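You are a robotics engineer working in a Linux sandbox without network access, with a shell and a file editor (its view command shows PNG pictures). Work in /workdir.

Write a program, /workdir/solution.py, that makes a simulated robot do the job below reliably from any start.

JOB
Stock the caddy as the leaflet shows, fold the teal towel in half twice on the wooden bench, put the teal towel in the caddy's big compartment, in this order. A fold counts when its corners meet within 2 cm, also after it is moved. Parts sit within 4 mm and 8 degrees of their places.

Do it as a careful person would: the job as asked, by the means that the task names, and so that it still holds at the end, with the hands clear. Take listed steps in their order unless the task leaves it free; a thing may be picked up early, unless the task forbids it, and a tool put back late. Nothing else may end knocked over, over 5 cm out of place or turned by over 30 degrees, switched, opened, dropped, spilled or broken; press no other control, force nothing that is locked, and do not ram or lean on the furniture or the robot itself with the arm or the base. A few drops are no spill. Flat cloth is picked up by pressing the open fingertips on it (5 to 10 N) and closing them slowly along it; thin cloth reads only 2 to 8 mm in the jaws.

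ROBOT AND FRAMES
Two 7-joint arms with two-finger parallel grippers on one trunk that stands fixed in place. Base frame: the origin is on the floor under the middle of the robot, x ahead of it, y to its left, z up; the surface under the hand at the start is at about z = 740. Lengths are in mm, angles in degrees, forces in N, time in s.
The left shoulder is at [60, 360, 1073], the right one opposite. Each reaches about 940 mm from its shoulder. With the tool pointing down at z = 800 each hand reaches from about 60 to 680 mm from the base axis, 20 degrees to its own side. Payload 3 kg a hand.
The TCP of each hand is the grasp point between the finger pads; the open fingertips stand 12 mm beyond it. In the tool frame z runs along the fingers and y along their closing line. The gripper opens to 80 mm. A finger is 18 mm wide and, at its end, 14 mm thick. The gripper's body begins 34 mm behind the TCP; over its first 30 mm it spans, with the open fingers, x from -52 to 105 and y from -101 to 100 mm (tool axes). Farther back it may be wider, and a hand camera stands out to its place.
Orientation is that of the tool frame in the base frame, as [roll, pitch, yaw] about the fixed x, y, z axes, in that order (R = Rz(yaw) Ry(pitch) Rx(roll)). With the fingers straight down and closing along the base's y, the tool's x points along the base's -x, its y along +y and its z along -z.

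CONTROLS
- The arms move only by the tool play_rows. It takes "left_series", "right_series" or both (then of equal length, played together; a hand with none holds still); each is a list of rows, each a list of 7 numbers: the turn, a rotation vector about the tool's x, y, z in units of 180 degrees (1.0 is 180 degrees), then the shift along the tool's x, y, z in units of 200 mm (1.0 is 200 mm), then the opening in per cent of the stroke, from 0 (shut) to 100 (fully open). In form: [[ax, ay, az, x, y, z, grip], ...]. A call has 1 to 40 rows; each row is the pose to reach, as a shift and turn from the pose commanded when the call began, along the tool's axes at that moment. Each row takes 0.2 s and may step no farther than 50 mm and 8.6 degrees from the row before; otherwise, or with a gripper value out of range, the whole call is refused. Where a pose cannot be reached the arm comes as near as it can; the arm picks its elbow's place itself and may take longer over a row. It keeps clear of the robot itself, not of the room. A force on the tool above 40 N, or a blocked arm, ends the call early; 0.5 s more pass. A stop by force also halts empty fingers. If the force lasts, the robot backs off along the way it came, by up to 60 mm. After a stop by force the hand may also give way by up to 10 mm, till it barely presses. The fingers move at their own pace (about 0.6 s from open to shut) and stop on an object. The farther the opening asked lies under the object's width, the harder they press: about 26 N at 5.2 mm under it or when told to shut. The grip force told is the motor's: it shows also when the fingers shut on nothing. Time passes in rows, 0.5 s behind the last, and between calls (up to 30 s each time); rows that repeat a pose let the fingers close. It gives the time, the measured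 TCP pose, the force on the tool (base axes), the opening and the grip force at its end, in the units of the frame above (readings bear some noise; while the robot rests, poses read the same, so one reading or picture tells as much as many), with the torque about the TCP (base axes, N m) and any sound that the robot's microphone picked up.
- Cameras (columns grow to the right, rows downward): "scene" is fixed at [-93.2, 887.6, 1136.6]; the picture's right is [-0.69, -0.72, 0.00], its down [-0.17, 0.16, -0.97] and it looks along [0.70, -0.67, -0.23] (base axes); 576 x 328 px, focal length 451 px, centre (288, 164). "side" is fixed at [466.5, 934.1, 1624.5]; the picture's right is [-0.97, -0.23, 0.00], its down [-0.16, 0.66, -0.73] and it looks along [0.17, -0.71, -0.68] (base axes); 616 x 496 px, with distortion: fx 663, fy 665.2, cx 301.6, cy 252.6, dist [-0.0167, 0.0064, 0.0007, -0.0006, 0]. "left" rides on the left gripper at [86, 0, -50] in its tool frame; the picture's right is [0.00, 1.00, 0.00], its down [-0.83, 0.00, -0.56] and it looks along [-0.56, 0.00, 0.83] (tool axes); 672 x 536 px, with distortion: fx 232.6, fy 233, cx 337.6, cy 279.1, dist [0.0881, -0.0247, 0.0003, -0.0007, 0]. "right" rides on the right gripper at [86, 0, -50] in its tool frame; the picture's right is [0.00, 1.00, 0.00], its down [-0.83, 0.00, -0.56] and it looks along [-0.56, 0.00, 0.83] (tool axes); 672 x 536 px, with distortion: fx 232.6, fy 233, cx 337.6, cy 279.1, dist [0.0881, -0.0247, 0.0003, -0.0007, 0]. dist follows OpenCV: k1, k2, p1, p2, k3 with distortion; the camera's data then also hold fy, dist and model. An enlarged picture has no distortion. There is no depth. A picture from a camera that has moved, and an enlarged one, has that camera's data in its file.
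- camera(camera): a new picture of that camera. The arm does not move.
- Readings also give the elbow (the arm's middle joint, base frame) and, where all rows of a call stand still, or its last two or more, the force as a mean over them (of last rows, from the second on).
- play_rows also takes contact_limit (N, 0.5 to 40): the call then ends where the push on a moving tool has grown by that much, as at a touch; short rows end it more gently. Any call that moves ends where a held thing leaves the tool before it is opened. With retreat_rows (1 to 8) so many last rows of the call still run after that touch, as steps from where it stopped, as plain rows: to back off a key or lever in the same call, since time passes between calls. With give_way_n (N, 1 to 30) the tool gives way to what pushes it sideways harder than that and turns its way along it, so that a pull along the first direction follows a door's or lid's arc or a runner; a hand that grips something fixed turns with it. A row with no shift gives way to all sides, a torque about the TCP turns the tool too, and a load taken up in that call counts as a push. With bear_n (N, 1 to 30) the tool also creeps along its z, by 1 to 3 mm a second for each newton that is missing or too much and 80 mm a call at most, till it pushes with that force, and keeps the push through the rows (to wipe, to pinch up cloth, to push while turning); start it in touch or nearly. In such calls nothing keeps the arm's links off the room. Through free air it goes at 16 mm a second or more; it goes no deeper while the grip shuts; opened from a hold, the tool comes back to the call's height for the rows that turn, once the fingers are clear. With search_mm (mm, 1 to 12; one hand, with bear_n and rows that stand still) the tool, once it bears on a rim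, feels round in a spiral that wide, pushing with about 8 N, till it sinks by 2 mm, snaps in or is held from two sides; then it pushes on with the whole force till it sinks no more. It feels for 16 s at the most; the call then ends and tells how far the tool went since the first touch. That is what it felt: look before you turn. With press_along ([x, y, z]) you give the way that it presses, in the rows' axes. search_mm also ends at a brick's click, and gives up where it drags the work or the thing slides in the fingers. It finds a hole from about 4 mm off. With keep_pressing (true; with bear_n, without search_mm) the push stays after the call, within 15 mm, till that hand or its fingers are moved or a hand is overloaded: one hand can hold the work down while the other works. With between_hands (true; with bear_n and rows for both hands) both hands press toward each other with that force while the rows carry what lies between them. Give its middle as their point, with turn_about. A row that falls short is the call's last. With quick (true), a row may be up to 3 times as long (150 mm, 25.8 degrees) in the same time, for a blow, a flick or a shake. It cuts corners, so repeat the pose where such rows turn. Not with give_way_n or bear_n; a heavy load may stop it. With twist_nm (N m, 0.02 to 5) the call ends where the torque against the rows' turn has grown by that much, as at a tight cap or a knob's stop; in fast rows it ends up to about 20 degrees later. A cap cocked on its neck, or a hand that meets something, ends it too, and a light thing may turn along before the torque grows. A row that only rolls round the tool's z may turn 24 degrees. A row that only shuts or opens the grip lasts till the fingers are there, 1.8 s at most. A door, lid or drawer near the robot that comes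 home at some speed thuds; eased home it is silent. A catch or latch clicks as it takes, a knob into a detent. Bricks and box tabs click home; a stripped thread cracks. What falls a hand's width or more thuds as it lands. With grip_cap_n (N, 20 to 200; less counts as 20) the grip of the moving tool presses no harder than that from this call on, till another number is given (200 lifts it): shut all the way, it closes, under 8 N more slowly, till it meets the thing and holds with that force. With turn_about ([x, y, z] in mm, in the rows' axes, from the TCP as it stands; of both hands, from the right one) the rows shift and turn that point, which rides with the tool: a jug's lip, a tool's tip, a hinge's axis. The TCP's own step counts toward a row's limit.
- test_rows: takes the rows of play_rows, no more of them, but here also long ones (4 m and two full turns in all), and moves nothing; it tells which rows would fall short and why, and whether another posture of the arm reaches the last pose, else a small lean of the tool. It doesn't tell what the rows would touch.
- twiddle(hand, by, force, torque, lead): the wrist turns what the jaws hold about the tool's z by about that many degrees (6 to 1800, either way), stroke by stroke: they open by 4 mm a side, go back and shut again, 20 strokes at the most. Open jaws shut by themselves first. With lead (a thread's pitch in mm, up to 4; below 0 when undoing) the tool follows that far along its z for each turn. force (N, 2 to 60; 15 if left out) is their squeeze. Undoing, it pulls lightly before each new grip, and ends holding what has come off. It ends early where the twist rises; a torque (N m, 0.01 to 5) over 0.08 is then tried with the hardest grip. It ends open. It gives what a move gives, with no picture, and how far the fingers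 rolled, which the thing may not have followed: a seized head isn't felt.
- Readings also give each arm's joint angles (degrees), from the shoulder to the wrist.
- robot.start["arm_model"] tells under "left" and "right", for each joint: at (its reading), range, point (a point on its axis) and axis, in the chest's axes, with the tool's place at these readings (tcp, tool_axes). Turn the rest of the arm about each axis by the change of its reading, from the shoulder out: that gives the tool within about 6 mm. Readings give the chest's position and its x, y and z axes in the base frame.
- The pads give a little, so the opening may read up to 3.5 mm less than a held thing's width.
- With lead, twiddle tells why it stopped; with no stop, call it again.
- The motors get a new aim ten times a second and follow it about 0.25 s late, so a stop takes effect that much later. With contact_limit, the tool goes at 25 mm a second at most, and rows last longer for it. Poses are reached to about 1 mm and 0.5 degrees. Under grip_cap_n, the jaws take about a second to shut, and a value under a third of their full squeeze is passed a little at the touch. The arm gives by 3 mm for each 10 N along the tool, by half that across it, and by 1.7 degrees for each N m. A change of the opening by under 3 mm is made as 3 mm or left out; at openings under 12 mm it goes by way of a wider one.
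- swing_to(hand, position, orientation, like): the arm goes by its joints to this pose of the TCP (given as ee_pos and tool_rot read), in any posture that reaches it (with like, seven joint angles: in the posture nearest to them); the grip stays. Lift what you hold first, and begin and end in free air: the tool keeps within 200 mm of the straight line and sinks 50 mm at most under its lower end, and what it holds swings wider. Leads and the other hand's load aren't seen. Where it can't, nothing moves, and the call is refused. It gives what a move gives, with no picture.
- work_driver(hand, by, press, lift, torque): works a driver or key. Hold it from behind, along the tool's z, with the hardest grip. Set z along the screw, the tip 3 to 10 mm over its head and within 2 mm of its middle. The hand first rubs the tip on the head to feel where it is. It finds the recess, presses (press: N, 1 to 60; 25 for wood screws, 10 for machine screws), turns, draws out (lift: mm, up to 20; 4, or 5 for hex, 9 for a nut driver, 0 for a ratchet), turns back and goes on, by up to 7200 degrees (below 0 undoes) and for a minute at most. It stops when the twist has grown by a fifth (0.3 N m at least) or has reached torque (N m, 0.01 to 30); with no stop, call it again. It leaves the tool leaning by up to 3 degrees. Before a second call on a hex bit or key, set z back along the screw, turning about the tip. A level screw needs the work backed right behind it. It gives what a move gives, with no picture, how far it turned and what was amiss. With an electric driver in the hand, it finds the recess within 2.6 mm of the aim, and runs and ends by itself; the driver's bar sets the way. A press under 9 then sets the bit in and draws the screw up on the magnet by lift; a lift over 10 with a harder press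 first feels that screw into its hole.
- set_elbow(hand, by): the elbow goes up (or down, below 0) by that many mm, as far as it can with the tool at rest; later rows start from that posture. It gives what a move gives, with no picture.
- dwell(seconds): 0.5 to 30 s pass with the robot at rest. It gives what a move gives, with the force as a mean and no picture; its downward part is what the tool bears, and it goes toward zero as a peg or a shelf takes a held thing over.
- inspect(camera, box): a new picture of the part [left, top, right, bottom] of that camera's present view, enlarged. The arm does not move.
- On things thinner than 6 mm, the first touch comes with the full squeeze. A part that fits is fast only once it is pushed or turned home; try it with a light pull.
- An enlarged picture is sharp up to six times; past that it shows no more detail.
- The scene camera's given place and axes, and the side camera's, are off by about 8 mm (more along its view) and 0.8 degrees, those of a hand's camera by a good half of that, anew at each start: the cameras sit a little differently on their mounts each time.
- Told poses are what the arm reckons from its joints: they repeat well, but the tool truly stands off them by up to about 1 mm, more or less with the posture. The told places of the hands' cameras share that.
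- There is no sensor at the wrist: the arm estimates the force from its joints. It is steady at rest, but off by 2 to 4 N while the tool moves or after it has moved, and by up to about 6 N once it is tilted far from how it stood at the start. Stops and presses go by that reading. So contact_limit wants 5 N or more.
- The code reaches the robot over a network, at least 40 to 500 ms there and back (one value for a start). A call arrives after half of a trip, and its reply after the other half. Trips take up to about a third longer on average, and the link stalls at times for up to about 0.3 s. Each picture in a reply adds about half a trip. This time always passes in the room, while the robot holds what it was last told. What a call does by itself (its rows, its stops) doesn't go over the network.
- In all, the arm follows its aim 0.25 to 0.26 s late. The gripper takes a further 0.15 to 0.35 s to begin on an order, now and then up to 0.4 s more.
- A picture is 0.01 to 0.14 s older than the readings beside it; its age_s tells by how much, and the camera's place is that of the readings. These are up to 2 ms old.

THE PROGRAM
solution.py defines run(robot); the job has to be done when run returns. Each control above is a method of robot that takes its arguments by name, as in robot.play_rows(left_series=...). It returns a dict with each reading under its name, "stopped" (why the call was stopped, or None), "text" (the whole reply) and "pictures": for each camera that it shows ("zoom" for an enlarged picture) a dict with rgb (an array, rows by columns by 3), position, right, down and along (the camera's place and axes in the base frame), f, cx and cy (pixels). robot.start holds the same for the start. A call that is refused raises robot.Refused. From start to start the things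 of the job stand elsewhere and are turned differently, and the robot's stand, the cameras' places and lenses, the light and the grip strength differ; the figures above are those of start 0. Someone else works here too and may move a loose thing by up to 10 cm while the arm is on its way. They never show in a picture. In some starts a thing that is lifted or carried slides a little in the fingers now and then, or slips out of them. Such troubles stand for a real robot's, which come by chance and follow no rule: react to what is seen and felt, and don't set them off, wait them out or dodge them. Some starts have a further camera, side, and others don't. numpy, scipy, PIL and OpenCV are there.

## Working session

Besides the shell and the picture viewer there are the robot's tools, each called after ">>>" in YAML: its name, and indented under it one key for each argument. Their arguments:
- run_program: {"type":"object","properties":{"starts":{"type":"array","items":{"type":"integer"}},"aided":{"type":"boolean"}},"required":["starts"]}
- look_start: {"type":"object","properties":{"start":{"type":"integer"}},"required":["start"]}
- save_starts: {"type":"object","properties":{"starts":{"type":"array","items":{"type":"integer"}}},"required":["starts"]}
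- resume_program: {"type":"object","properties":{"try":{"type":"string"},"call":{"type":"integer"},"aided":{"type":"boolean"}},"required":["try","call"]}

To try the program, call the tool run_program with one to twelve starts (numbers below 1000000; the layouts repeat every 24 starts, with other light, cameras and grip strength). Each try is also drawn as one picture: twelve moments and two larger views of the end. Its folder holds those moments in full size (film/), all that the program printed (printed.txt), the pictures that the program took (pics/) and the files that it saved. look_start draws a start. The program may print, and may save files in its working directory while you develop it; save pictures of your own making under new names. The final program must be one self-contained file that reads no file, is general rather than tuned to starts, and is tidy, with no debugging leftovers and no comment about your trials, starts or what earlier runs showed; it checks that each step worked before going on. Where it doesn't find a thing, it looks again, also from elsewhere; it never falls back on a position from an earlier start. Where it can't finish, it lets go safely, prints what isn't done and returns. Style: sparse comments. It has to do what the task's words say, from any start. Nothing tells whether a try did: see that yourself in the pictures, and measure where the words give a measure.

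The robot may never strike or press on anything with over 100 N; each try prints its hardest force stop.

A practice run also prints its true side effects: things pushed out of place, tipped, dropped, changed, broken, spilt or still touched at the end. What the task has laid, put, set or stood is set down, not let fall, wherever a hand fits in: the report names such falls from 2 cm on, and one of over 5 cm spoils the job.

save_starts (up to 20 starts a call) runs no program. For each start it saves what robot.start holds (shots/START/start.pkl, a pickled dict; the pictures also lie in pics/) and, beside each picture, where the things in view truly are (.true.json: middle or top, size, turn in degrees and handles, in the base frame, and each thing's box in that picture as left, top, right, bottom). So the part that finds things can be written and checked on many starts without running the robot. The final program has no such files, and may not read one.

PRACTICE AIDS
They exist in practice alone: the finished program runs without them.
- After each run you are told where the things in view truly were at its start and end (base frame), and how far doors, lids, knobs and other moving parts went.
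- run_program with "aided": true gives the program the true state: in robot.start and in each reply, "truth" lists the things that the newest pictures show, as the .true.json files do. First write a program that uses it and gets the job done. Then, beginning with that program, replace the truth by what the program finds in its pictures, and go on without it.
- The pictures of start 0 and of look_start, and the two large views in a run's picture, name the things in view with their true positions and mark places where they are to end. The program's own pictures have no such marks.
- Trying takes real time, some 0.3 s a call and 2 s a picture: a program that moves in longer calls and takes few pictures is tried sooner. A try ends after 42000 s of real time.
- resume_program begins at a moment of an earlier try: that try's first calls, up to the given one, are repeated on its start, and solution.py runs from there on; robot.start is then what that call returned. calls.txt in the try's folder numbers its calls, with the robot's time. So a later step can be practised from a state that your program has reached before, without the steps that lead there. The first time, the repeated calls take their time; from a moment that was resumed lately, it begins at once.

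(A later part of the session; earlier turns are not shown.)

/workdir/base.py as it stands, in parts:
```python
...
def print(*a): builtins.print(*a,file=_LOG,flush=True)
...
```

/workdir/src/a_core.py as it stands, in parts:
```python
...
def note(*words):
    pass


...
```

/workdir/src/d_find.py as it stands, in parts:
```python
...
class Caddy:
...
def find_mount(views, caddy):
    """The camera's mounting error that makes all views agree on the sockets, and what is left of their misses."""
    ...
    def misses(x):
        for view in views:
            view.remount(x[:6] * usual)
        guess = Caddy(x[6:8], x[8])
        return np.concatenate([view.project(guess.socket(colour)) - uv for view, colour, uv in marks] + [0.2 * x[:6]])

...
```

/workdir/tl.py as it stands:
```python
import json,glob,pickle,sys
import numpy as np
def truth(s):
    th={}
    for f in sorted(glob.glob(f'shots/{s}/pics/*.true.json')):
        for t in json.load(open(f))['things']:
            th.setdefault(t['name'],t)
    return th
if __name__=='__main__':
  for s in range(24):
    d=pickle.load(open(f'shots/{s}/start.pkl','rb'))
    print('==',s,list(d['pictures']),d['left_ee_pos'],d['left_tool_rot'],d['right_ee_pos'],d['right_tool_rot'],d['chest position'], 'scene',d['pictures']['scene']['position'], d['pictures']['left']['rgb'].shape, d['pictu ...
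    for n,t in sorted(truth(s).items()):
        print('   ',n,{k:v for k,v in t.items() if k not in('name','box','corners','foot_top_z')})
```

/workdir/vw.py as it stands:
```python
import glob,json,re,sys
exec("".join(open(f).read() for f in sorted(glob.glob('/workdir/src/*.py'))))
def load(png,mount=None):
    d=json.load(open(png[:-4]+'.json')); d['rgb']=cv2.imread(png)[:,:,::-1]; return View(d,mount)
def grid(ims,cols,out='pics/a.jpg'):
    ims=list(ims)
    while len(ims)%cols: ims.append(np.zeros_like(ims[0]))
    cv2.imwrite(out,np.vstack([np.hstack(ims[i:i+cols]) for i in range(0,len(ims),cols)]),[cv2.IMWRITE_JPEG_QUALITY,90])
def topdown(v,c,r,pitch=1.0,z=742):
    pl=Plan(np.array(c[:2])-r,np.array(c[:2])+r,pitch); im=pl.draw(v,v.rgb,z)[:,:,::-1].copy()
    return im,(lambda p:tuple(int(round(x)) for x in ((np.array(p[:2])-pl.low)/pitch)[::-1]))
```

>>> run_program:
  starts: [1,2,3,5,7,11,16,17]
  aided: true

```text
start 1: the program ran to its end; ended at 54 s after 30 calls; force stops 0; side effects: none; picture: runs/040_start1/film.png
truly, at the start (base frame, mm): grey caddy middle [780.0, 45.0, 762.0], turned -123.0 degrees; green brush middle [702.0, 375.0, 758.0], turned -90.0 degrees; red brush middle [702.0, 335.0, 758.0], turned -90.0 degrees; yellow brush middle [702.0, 295.0, 758.0], turned -90.0 degrees; orange bottle middle [876.0, 518.0, 801.0], turned 46.0 degrees; blue bottle middle [908.0, 301.0, 805.0], turned -90.0 degrees; purple jar middle [834.0, 299.0, 768.0], turned -90.0 degrees; pink jar middle [834.0, 371.0, 768.0], turned -90.0 degrees; teal towel middle [733.0, -300.0, 762.0], its own corners [[749.0, -280.0, 741.0], [816.0, -365.0, 744.0], [764.0, -330.0, 788.0], [599.0, -251.0, 741.0]], 29% lying open; wooden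 bench top [980.0, 100.0, 740.0], turned -90.0 degrees; caddy's big compartment top [776.0, 89.0, 744.0], turned -123.0 degrees
truly, at the end (base frame, mm): grey caddy middle [780.0, 45.0, 762.0], turned -123.0 degrees; green brush middle [702.0, 375.0, 758.0], turned -90.0 degrees; red brush middle [702.0, 335.0, 758.0], turned -90.0 degrees; yellow brush middle [702.0, 295.0, 758.0], turned -90.0 degrees; orange bottle middle [876.0, 518.0, 801.0], turned 46.0 degrees; blue bottle middle [908.0, 301.0, 805.0], turned -90.0 degrees; purple jar middle [834.0, 299.0, 768.0], turned -90.0 degrees; pink jar middle [834.0, 371.0, 768.0], turned -90.0 degrees; teal towel middle [733.0, -300.0, 762.0], its own corners [[749.0, -280.0, 741.0], [816.0, -365.0, 744.0], [764.0, -330.0, 788.0], [599.0, -251.0, 741.0]], 29% lying open; wooden bench top [980.0, 100.0, 740.0], turned -90.0 degrees; caddy's big compartment top [776.0, 89.0, 744.0], turned -123.0 degrees; white drying tray middle [780.0, 335.0, 749.0], turned -90.0 degrees; caddy leaflet middle [1128.0, 117.0, 873.0], turned -93.0 degrees

start 2: the program ran to its end; ended at 56 s after 30 calls; force stops 0; side effects: none; picture: runs/040_start2/film.png
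truly, at the start (base frame, mm): grey caddy middle [802.0, 132.0, 762.0], turned -92.0 degrees; green brush middle [702.0, 425.0, 758.0], turned -90.0 degrees; red brush middle [702.0, 385.0, 758.0], turned -90.0 degrees; yellow brush middle [702.0, 345.0, 758.0], turned -90.0 degrees; orange bottle middle [901.0, 475.0, 801.0], turned -121.0 degrees; blue bottle middle [908.0, 351.0, 805.0], turned -90.0 degrees; purple jar middle [834.0, 349.0, 768.0], turned -90.0 degrees; pink jar middle [834.0, 421.0, 768.0], turned -90.0 degrees; teal towel middle [701.0, -235.0, 761.0], its own corners [[719.0, -247.0, 741.0], [729.0, -325.0, 741.0], [712.0, -287.0, 778.0], [614.0, -123.0, 741.0]], 31% lying open; wooden bench top [980.0, 150.0, 740.0], turned -90.0 degrees; caddy's big compartment top [776.0, 168.0, 744.0], turned -92.0 degrees
truly, at the end (base frame, mm): grey caddy middle [802.0, 132.0, 762.0], turned -92.0 degrees; green brush middle [702.0, 425.0, 758.0], turned -90.0 degrees; red brush middle [702.0, 385.0, 758.0], turned -90.0 degrees; yellow brush middle [702.0, 345.0, 758.0], turned -90.0 degrees; orange bottle middle [901.0, 475.0, 801.0], turned -121.0 degrees; blue bottle middle [908.0, 351.0, 805.0], turned -90.0 degrees; purple jar middle [834.0, 349.0, 768.0], turned -90.0 degrees; pink jar middle [834.0, 421.0, 768.0], turned -90.0 degrees; teal towel middle [701.0, -235.0, 761.0], its own corners [[719.0, -247.0, 741.0], [729.0, -325.0, 741.0], [712.0, -287.0, 778.0], [614.0, -123.0, 741.0]], 31% lying open; wooden bench top [980.0, 150.0, 740.0], turned -90.0 degrees; caddy's big compartment top [776.0, 168.0, 744.0], turned -92.0 degrees; white drying tray middle [780.0, 385.0, 749.0], turned -90.0 degrees; caddy leaflet middle [1078.0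, 202.0, 873.0], turned -87.0 degrees

start 3: the program ran to its end; ended at 51 s after 30 calls; force stops 0; side effects: none; picture: runs/040_start3/film.png
truly, at the start (base frame, mm): grey caddy middle [744.0, 43.0, 762.0], turned 105.0 degrees; green brush middle [652.0, 375.0, 758.0], turned -90.0 degrees; red brush middle [652.0, 335.0, 758.0], turned -90.0 degrees; yellow brush middle [652.0, 295.0, 758.0], turned -90.0 degrees; orange bottle middle [860.0, 420.0, 801.0], turned -21.0 degrees; blue bottle middle [846.0, 293.0, 805.0], turned 167.0 degrees; purple jar middle [784.0, 299.0, 768.0], turned -90.0 degrees; pink jar middle [784.0, 371.0, 768.0], turned -90.0 degrees; teal towel middle [671.0, -364.0, 758.0], its own corners [[691.0, -338.0, 741.0], [737.0, -435.0, 741.0], [688.0, -403.0, 791.0], [577.0, -264.0, 741.0]], 29% lying open; wooden bench top [930.0, 100.0, 740.0], turned -90.0 degrees; caddy's big compartment top [780.0, 16.0, 744.0], turned 105.0 degrees; white drying tray middle [730.0, 334.0, 749.0], turned -90.0 degrees
truly, at the end (base frame, mm): grey caddy middle [744.0, 43.0, 762.0], turned 105.0 degrees; green brush middle [652.0, 375.0, 758.0], turned -90.0 degrees; red brush middle [652.0, 335.0, 758.0], turned -90.0 degrees; yellow brush middle [652.0, 295.0, 758.0], turned -90.0 degrees; orange bottle middle [860.0, 420.0, 801.0], turned -21.0 degrees; blue bottle middle [846.0, 293.0, 805.0], turned 167.0 degrees; purple jar middle [784.0, 299.0, 768.0], turned -90.0 degrees; pink jar middle [784.0, 371.0, 768.0], turned -90.0 degrees; teal towel middle [671.0, -364.0, 758.0], its own corners [[691.0, -338.0, 741.0], [737.0, -435.0, 741.0], [688.0, -403.0, 791.0], [577.0, -264.0, 741.0]], 29% lying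 open; wooden bench top [930.0, 100.0, 740.0], turned -90.0 degrees; caddy's big compartment top [780.0, 16.0, 744.0], turned 105.0 degrees; white drying tray middle [730.0, 334.0, 749.0], turned -90.0 degrees; caddy leaflet middle [1032.0, 83.0, 873.0], turned -88.0 degrees

start 5: the program ran to its end; ended at 62 s after 30 calls; force stops 0; side effects: none; picture: runs/040_start5/film.png
truly, at the start (base frame, mm): grey caddy middle [735.0, -21.0, 762.0], turned -162.0 degrees; green brush middle [652.0, 275.0, 758.0], turned -90.0 degrees; red brush middle [652.0, 235.0, 758.0], turned -90.0 degrees; yellow brush middle [652.0, 195.0, 758.0], turned -90.0 degrees; orange bottle middle [821.0, 390.0, 801.0], turned 63.0 degrees; blue bottle middle [858.0, 201.0, 805.0], turned -90.0 degrees; purple jar middle [784.0, 199.0, 768.0], turned -90.0 degrees; pink jar middle [784.0, 271.0, 768.0], turned -90.0 degrees; teal towel middle [709.0, -463.0, 763.0], its own corners [[725.0, -443.0, 741.0], [760.0, -536.0, 741.0], [735.0, -499.0, 793.0], [600.0, -396.0, 741.0]], 26% lying open; wooden bench top [930.0, 0.0, 740.0], turned -90.0 degrees; caddy's big compartment top [759.0, 16.0, 744.0], turned -162.0 degrees; white drying tray middle [730.0, 235.0, 749.0], turned -90.0 degrees
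truly, at the end (base frame, mm): grey caddy middle [735.0, -21.0, 762.0], turned -162.0 degrees; green brush middle [652.0, 275.0, 758.0], turned -90.0 degrees; red brush middle [652.0, 235.0, 758.0], turned -90.0 degrees; yellow brush middle [652.0, 195.0, 758.0], turned -90.0 degrees; orange bottle middle [821.0, 390.0, 801.0], turned 63.0 degrees; blue bottle middle [858.0, 201.0, 805.0], turned -90.0 degrees; purple jar middle [784.0, 199.0, 768.0], turned -90.0 degrees; pink jar middle [784.0, 271.0, 768.0], turned -90.0 degrees; teal towel middle [709.0, -463.0, 763.0], its own corners [[725.0, -443.0, 741.0], [760.0, -536.0, 741.0], [735.0, -499.0, 793.0], [600.0, -396.0, 741.0]], 26% lying open; wooden bench top [930.0, 0.0, 740.0], turned -90.0 degrees; caddy's big compartment top [759.0, 16.0, 744.0], turned -162.0 degrees; white drying tray middle [730.0, 235.0, 749.0], turned -90.0 degrees; caddy leaflet middle [1045.0, 11.0, 873.0], turned -88.0 degrees

start 7: the program ran to its end; ended at 52 s after 30 calls; force stops 0; side effects: none; picture: runs/040_start7/film.png
truly, at the start (base frame, mm): grey caddy middle [733.0, 38.0, 762.0], turned 27.0 degrees; green brush middle [652.0, 375.0, 758.0], turned -90.0 degrees; red brush middle [652.0, 335.0, 758.0], turned -90.0 degrees; yellow brush middle [652.0, 295.0, 758.0], turned -90.0 degrees; orange bottle middle [858.0, 369.0, 805.0], turned -90.0 degrees; blue bottle middle [843.0, 291.0, 805.0], turned 85.0 degrees; purple jar middle [784.0, 299.0, 768.0], turned -90.0 degrees; pink jar middle [784.0, 371.0, 768.0], turned -90.0 degrees; teal towel middle [748.0, -288.0, 762.0], its own corners [[769.0, -292.0, 741.0], [812.0, -361.0, 741.0], [767.0, -331.0, 794.0], [670.0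, -170.0, 741.0]], 31% lying open; wooden bench top [930.0, 100.0, 740.0], turned -90.0 degrees; caddy's big compartment top [714.0, -2.0, 744.0], turned 27.0 degrees; white drying tray middle [730.0, 335.0, 749.0], turned -90.0 degrees
truly, at the end (base frame, mm): grey caddy middle [733.0, 38.0, 762.0], turned 27.0 degrees; green brush middle [652.0, 375.0, 758.0], turned -90.0 degrees; red brush middle [652.0, 335.0, 758.0], turned -90.0 degrees; yellow brush middle [652.0, 295.0, 758.0], turned -90.0 degrees; orange bottle middle [858.0, 369.0, 805.0], turned -90.0 degrees; blue bottle middle [843.0, 291.0, 805.0], turned 85.0 degrees; purple jar middle [784.0, 299.0, 768.0], turned -90.0 degrees; pink jar middle [784.0, 371.0, 768.0], turned -90.0 degrees; teal towel middle [748.0, -288.0, 762.0], its own corners [[769.0, -292.0, 741.0], [812.0, -361.0, 741.0], [767.0, -331.0, 794.0], [670.0, -170.0, 741.0]], 31% lying open; wooden bench top [930.0, 100.0, 740.0], turned -90.0 degrees; caddy's big compartment top [714.0, -2.0, 744.0], turned 27.0 degrees; white drying tray middle [730.0, 335.0, 749.0], turned -90.0 degrees; caddy leaflet middle [1044.0, 26.0, 873.0], turned -89.0 degrees

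start 11: the program ran to its end; ended at 51 s after 30 calls; force stops 0; side effects: none; picture: runs/040_start11/film.png
truly, at the start (base frame, mm): grey caddy middle [736.0, -32.0, 762.0], turned 68.0 degrees; green brush middle [652.0, 325.0, 758.0], turned -90.0 degrees; red brush middle [652.0, 285.0, 758.0], turned -90.0 degrees; yellow brush middle [652.0, 245.0, 758.0], turned -90.0 degrees; orange bottle middle [880.0, 420.0, 801.0], turned 165.0 degrees; blue bottle middle [859.0, 260.0, 805.0], turned -90.0 degrees; purple jar middle [784.0, 249.0, 768.0], turned -90.0 degrees; pink jar middle [784.0, 321.0, 768.0], turned -90.0 degrees; teal towel middle [685.0, -424.0, 759.0], its own corners [[706.0, -407.0, 741.0], [684.0, -513.0, 741.0], [671.0, -486.0, 798.0], [614.0, -301.0, 741.0]], 28% lying open; wooden bench top [930.0, 50.0, 740.0], turned -90.0 degrees; caddy's big compartment top [749.0, -75.0, 744.0], turned 68.0 degrees; white drying tray middle [730.0, 285.0, 749.0], turned -90.0 degrees
truly, at the end (base frame, mm): grey caddy middle [736.0, -32.0, 762.0], turned 68.0 degrees; green brush middle [652.0, 325.0, 758.0], turned -90.0 degrees; red brush middle [652.0, 285.0, 758.0], turned -90.0 degrees; yellow brush middle [652.0, 245.0, 758.0], turned -90.0 degrees; orange bottle middle [880.0, 420.0, 801.0], turned 165.0 degrees; blue bottle middle [859.0, 260.0, 805.0], turned -90.0 degrees; purple jar middle [784.0, 249.0, 768.0], turned -90.0 degrees; pink jar middle [784.0, 321.0, 768.0], turned -90.0 degrees; teal towel middle [685.0, -424.0, 759.0], its own corners [[706.0, -407.0, 741.0], [684.0, -513.0, 741.0], [671.0, -486.0, 798.0], [614.0, -301.0, 741.0]], 28% lying open; wooden bench top [930.0, 50.0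, 740.0], turned -90.0 degrees; caddy's big compartment top [749.0, -75.0, 744.0], turned 68.0 degrees; white drying tray middle [730.0, 285.0, 749.0], turned -90.0 degrees; caddy leaflet middle [1078.0, 146.0, 873.0], turned -97.0 degrees

start 16: the program ran to its end; ended at 45 s after 30 calls; force stops 0; side effects: none; picture: runs/040_start16/film.png
truly, at the start (base frame, mm): grey caddy middle [730.0, -27.0, 762.0], turned 8.0 degrees; green brush middle [652.0, 325.0, 758.0], turned -90.0 degrees; red brush middle [652.0, 285.0, 758.0], turned -90.0 degrees; yellow brush middle [652.0, 245.0, 758.0], turned -90.0 degrees; orange bottle middle [858.0, 319.0, 805.0], turned -90.0 degrees; blue bottle middle [845.0, 202.0, 801.0], turned -33.0 degrees; purple jar middle [784.0, 249.0, 768.0], turned -90.0 degrees; pink jar middle [784.0, 321.0, 768.0], turned -90.0 degrees; teal towel middle [712.0, -384.0, 760.0], its own corners [[727.0, -360.0, 741.0], [802.0, -414.0, 754.0], [753.0, -421.0, 765.0], [597.0, -332.0, 741.0]], 31% lying open; wooden bench top [930.0, 50.0, 740.0], turned -90.0 degrees; caddy's big compartment top [699.0, -59.0, 744.0], turned 8.0 degrees; white drying tray middle [730.0, 285.0, 749.0], turned -90.0 degrees
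truly, at the end (base frame, mm): grey caddy middle [730.0, -27.0, 762.0], turned 8.0 degrees; green brush middle [652.0, 325.0, 758.0], turned -90.0 degrees; red brush middle [652.0, 285.0, 758.0], turned -90.0 degrees; yellow brush middle [652.0, 245.0, 758.0], turned -90.0 degrees; orange bottle middle [858.0, 319.0, 805.0], turned -90.0 degrees; blue bottle middle [845.0, 202.0, 801.0], turned -33.0 degrees; purple jar middle [784.0, 249.0, 768.0], turned -90.0 degrees; pink jar middle [784.0, 321.0, 768.0], turned -90.0 degrees; teal towel middle [712.0, -384.0, 760.0], its own corners [[727.0, -360.0, 741.0], [802.0, -414.0, 754.0], [753.0, -421.0, 765.0], [597.0, -332.0, 741.0]], 31% lying open; wooden bench top [930.0, 50.0, 740.0], turned -90.0 degrees; caddy's big compartment top [699.0, -59.0, 744.0], turned 8.0 degrees; white drying tray middle [730.0, 285.0, 749.0], turned -90.0 degrees; caddy leaflet middle [1033.0, -7.0, 873.0], turned -84.0 degrees

start 17: the program ran to its end; ended at 50 s after 30 calls; force stops 0; side effects: none; picture: runs/040_start17/film.png
truly, at the start (base frame, mm): grey caddy middle [741.0, -44.0, 762.0], turned -121.0 degrees; green brush middle [652.0, 275.0, 758.0], turned -90.0 degrees; red brush middle [652.0, 235.0, 758.0], turned -90.0 degrees; yellow brush middle [652.0, 195.0, 758.0], turned -90.0 degrees; orange bottle middle [864.0, 347.0, 801.0], turned -133.0 degrees; blue bottle middle [858.0, 201.0, 805.0], turned -90.0 degrees; purple jar middle [784.0, 199.0, 768.0], turned -90.0 degrees; pink jar middle [784.0, 271.0, 768.0], turned -90.0 degrees; teal towel middle [769.0, -411.0, 761.0], its own corners [[787.0, -421.0, 741.0], [771.0, -494.0, 742.0], [802.0, -441.0, 789.0], [709.0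, -292.0, 741.0]], 26% lying open; wooden bench top [930.0, 0.0, 740.0], turned -90.0 degrees; caddy's big compartment top [736.0, 1.0, 744.0], turned -121.0 degrees; white drying tray middle [730.0, 235.0, 749.0], turned -90.0 degrees
truly, at the end (base frame, mm): grey caddy middle [741.0, -44.0, 762.0], turned -121.0 degrees; green brush middle [652.0, 275.0, 758.0], turned -90.0 degrees; red brush middle [652.0, 235.0, 758.0], turned -90.0 degrees; yellow brush middle [652.0, 195.0, 758.0], turned -90.0 degrees; orange bottle middle [864.0, 347.0, 801.0], turned -133.0 degrees; blue bottle middle [858.0, 201.0, 805.0], turned -90.0 degrees; purple jar middle [784.0, 199.0, 768.0], turned -90.0 degrees; pink jar middle [784.0, 271.0, 768.0], turned -90.0 degrees; teal towel middle [769.0, -411.0, 761.0], its own corners [[787.0, -421.0, 741.0], [771.0, -494.0, 742.0], [802.0, -441.0, 789.0], [709.0, -292.0, 741.0]], 26% lying open; wooden bench top [930.0, 0.0, 740.0], turned -90.0 degrees; caddy's big compartment top [736.0, 1.0, 744.0], turned -121.0 degrees; white drying tray middle [730.0, 235.0, 749.0], turned -90.0 degrees; caddy leaflet middle [1056.0, 29.0, 873.0], turned -87.0 degrees
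```

```bash
cd /workdir && for s in 1 2 3 5 7 11 16 17; do echo == $s; cut -c1-700 runs/040_start$s/log.txt | grep -v marks; done; python3 -c "
exec(open('vw.py').read())
ims=[]
for s in (1,5,16):
    fs=sorted(glob.glob(f'runs/040_start{s}/pics/*_left.png'))[-4:]
    ims+=[cv2.resize(cv2.imread(f),(480,383),interpolation=cv2.INTER_AREA) for f in fs]
grid(ims,4)"
```

```text
== 1
  3   4.4 caddy votes 5.5
  3   4.4 [776,52] 236.8
 12  22.1 right [1,-0.9,-5.1,0,0.1,0.1] [780,44] 236.5 13.6
 21  40.0 left [-1.4,3.3,-4.4,-0.2,-0.3,0.3] [780,46] 236.2 23.6
 30  53.9 {'stopped': None, 'text': 'every row is in reach', 'every row is in reach': '', 'pictures': {}}
== 2
  3   4.2 caddy votes 5.9
  3   4.2 [801,140] 267.7
 12  22.0 right [2.1,0,-1.3,0.2,0.1,0.4] [801,132] 267.5 16.9
 21  42.4 left [-1.6,2.5,-9.8,0.1,-0,0] [802,133] 267.7 25.5
 30  55.1 {'stopped': None, 'text': 'every row is in reach', 'every row is in reach': '', 'pictures': {}}
== 3
  3   2.4 caddy votes 5.6
  3   2.4 [742,44] 105.4
 12  20.0 right [-3.8,2.6,3.3,0.2,-0.2,0.1] [743,42] 105.4 14.9
 21  37.9 left [-2.7,-1.5,-0.9,-0.4,0.1,-0.1] [743,42] 105.5 13.7
 30  50.9 {'stopped': None, 'text': 'every row is in reach', 'every row is in reach': '', 'pictures': {}}
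== 5
  3   1.8 caddy votes 5.9
  3   1.8 [729,-31] 198.1
 12  22.1 right [1,1,-8.7,0.5,-0.1,0.3] [735,-22] 198.0 16.0
 21  44.0 left [3.6,-3.4,11.2,-0.5,-0.6,0.9] [733,-24] 197.0 66.5
 30  60.4 {'stopped': None, 'text': 'every row is in reach', 'every row is in reach': '', 'pictures': {}}
== 7
  3   1.7 caddy votes 5.4
  3   1.7 [738,44] 27.0
 12  18.6 right [4.2,4.6,-0.9,-0.2,0.3,0.2] [733,39] 26.4 15.4
 21  37.6 left [-1,-1.5,-5.7,0.3,-0.4,0.2] [733,39] 26.6 21.7
 30  51.1 {'stopped': None, 'text': 'left hand would fall short: row 5 (row 5: joint 5 at its end (1 is at the shoulder); short by 27.0 mm and 0.0 degrees; no clear posture reaches the last pose from here; it does with the tool turned by [-7.0, 3.0, -13.0] degrees about the base axes)', 'left hand would fall short': 'row 5 (row 5: joint 5 at its end (1 is at the shoulder); short by 27.0 mm and 0.0 degrees; no clear posture reaches the last pose from here; it does with the tool turned by [-7.0, 3.0, -13.0] degrees about the base axes)', 'pictures': {}}
== 11
  3   1.4 caddy votes 5.5
  3   1.4 [730,-28] 67.9
 12  17.4 right [0.1,-3.8,-7.5,-0.3,0.3,-0.3] [737,-32] 68.3 14.8
 21  36.0 left [-2.4,3,7.8,-0,-0.4,-0.6] [736,-33] 68.2 12.4
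 30  50.1 {'stopped': None, 'text': 'left hand would fall short: row 6 (row 6: joint 5 at its end (1 is at the shoulder); short by 4.0 mm and 0.0 degrees; another posture of the arm reaches the last pose)', 'left hand would fall short': 'row 6 (row 6: joint 5 at its end (1 is at the shoulder); short by 4.0 mm and 0.0 degrees; another posture of the arm reaches the last pose)', 'pictures': {}}
== 16
  3   1.2 caddy votes 5.7
  3   1.2 [729,-28] 7.5
 12  16.4 right [-2,-2,-9.8,0.2,0.4,-0.5] [730,-27] 7.6 15.7
 21  33.7 left [3.6,-0.4,0.1,-0,-0.4,0.1] [730,-28] 7.3 14.5
 30  45.1 {'stopped': None, 'text': 'every row is in reach', 'every row is in reach': '', 'pictures': {}}
== 17
  3   1.3 caddy votes 5.9
  3   1.3 [750,-47] 238.8
 12  17.9 right [0.9,-3.1,3.5,-0.1,-0,0.3] [742,-44] 238.6 15.7
 21  37.0 left [-0.9,-3.7,2.6,0.5,-0.1,-0] [741,-46] 238.8 29.6
 30  49.6 {'stopped': None, 'text': 'every row is in reach', 'every row is in reach': '', 'pictures': {}}
```

View /workdir/pics/a.jpg

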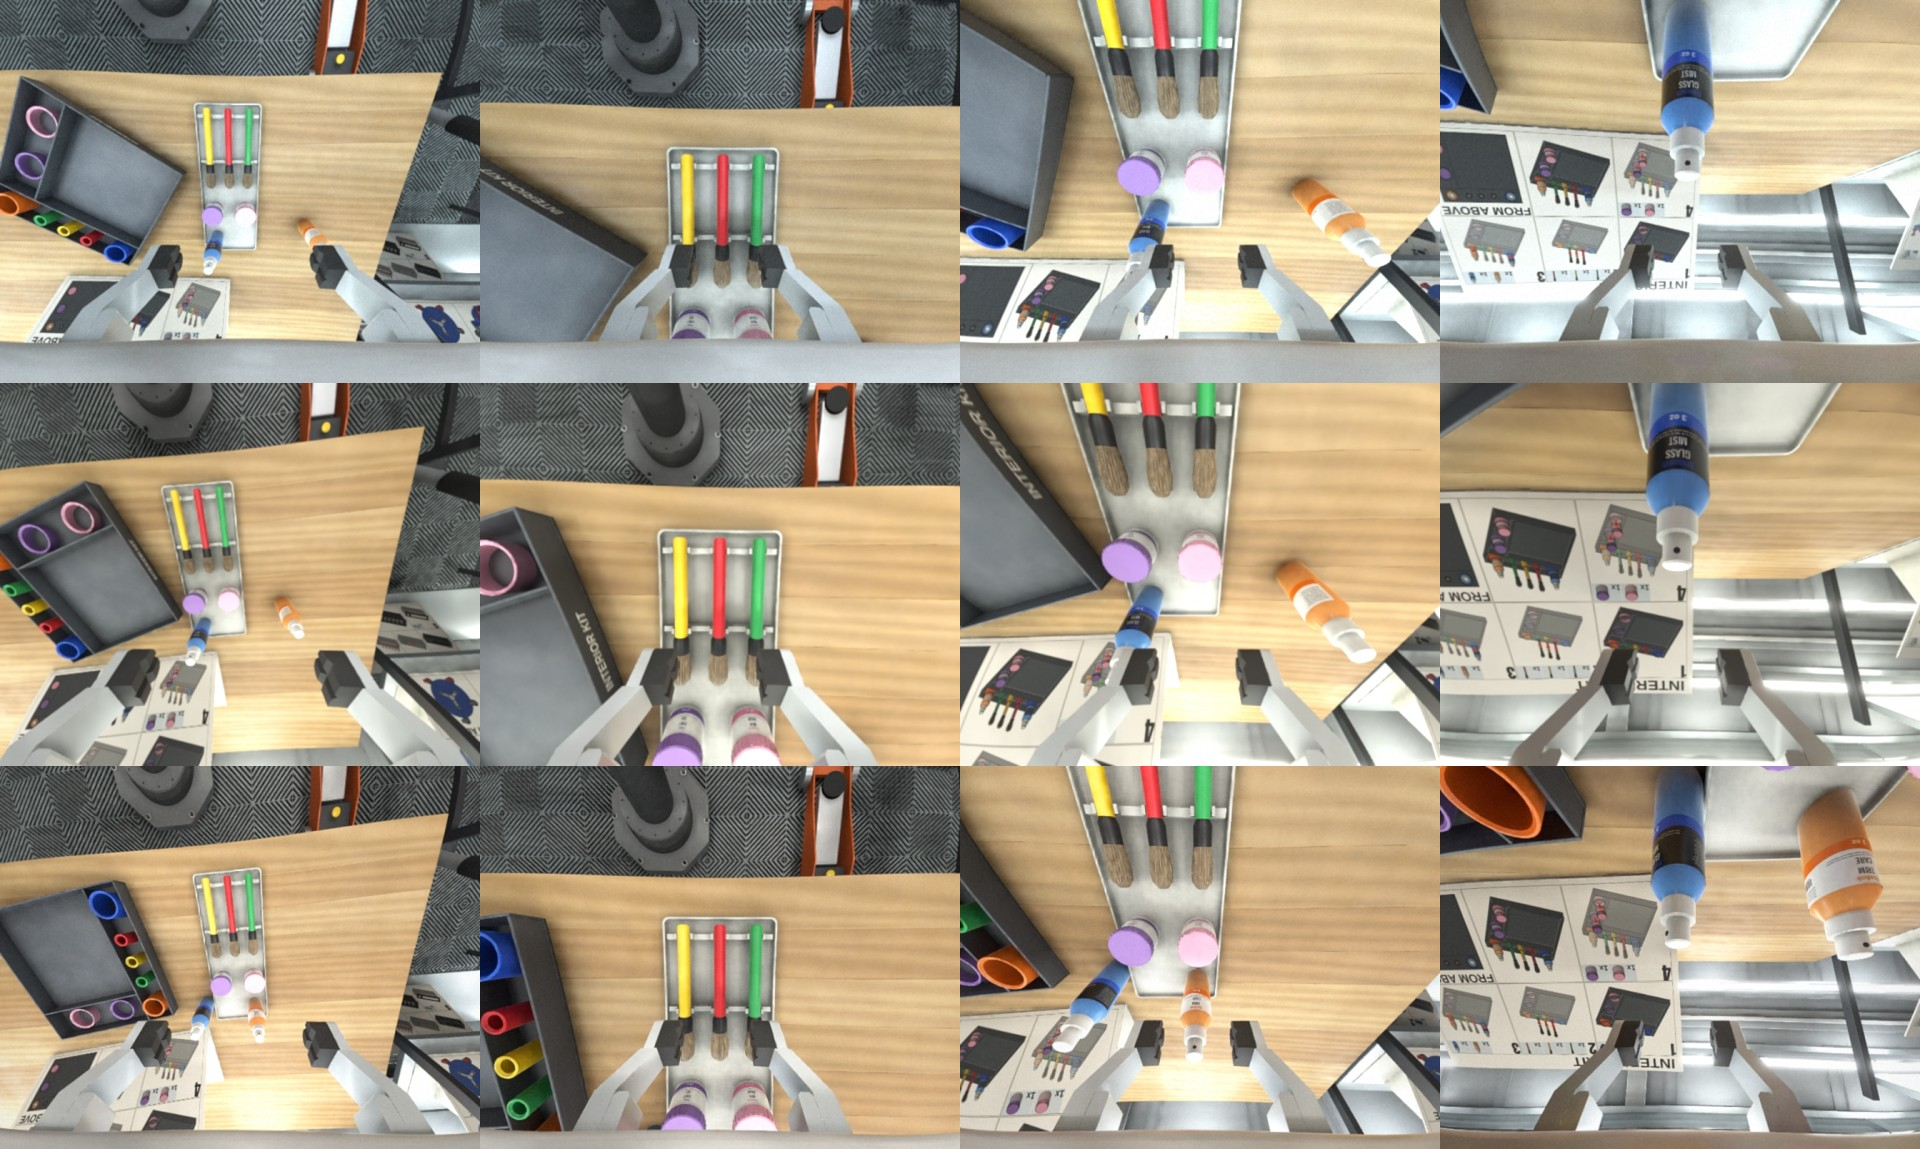

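```bash
cd /workdir && cat > t_c4.py <<'EOF'
exec(open('vw.py').read().replace('exec("".join(','exec((lambda s:s.replace("""    note("marks", len(marks))""","""    global MK; MK=(marks,misses(x))"""))("".join(').replace("*.py'))))","*.py')))))"))
from tl import truth
np.set_printoptions(precision=1,suppress=True,linewidth=170)
ims=[]
for s in (5,2,17):
    vs=[load(f) for f in sorted(glob.glob(f'runs/040_start{s}/pics/*_left.png'))[2:6]]
    t=truth(s)['grey caddy']; m,c,e=find_mount(vs,Caddy(t['centre'],t['yaw'])); print(s,m,e)
    marks,r=MK; r=r[:-6].reshape(-1,2)
    for v in vs:
        print('  ',' '.join('%s%s'%(k[:2],r[i]) for i,(w,k,uv) in enumerate(marks) if w is v))
        im=v.rgb[:,:,::-1].copy()
        for w,k,uv in marks:
            if w is v: cv2.circle(im,tuple(np.round(uv).astype(int)),2,(255,255,255),-1)
        ims.append(im[60:460,100:580])
grid(ims,4)
EOF
python3 t_c4.py
```

```text
5 [ 3.2 -3.4 11.4 -0.5 -0.5  0.7] 0.7996557593132536
   re[ 2.4 -0.2] ye[ 1.9 -1.1] gr[-0.1 -0. ] bl[4.5 0. ] or[2.  0.1] pu[1.7 1.9] pi[-0.1 -0.3]
   re[0.  0.3] ye[-0.4 -0.2] gr[-0.1 -0. ] bl[2.2 0.6] or[0.1 1.7] pu[-0.9  2.3] pi[0. 0.]
   re[ 0.2 -0.7] ye[ 0.1 -0.5] gr[ 0.1 -0.2] or[-0.8  1.5] pu[1.3 0. ] pi[3.7 0.1]
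   ye[ 0.1 -0.2] gr[-0.2 -0.2] or[-0.1  0.6] pu[0.1 0.1] pi[-0.1  0.7]
2 [-1.8  2.8 -9.4  0.2 -0.   0.1] 0.2943649037418652
   re[0.  0.1] ye[0.  0.2] gr[0.  0.3] bl[-0.2  0. ] or[-0.   0.6] pu[-0.  -0.6] pi[ 2.1 -0.4]
   re[ 0.3 -0.1] ye[0.2 0. ] gr[0.  0.3] bl[-4.  -0.3] or[0.1 0.3] pu[ 0.  -0.3] pi[-0.  -0.6]
   re[ 0.1 -0. ] ye[0.  0.1] gr[-0.   0.1] bl[-0.2 -0.6] or[-0.   0.1] pu[-0.  -0.5] pi[-1.3  0.8]
   re[0. 0.] ye[0.1 0. ] gr[-0.   0.2] bl[-2.8 -0.2] pu[-0.1 -0. ] pi[-0.  -0.1]
17 [-1.  -3.7  2.6  0.5 -0.1 -0. ] 0.30710051822669016
   re[-0.2  0.1] ye[-0.1 -0. ] gr[ 0.  -0.2] bl[-0.1  0.7] or[0.1 0.5] pu[ 0.  -0.4] pi[-0.3 -0.9]
   re[0.3 0. ] ye[-0.1 -0.2] gr[ 0.1 -0.2] bl[0.2 0.5] or[0.  0.3] pu[0.4 0.5] pi[0.1 0.1]
   re[-0.1  0.1] ye[ 0.  -0.2] gr[ 0.1 -0.2] or[-0.3  0.4] pu[ 0.1 -0.3] pi[-0.1 -0.1]
   re[ 2.5 -0.5] ye[-0.2  0.2] gr[-0.1  0. ] bl[ 2.2 -0.1] or[-0.1  0.4] pu[ 0.1 -0.4] pi[0.1 0.1]
```

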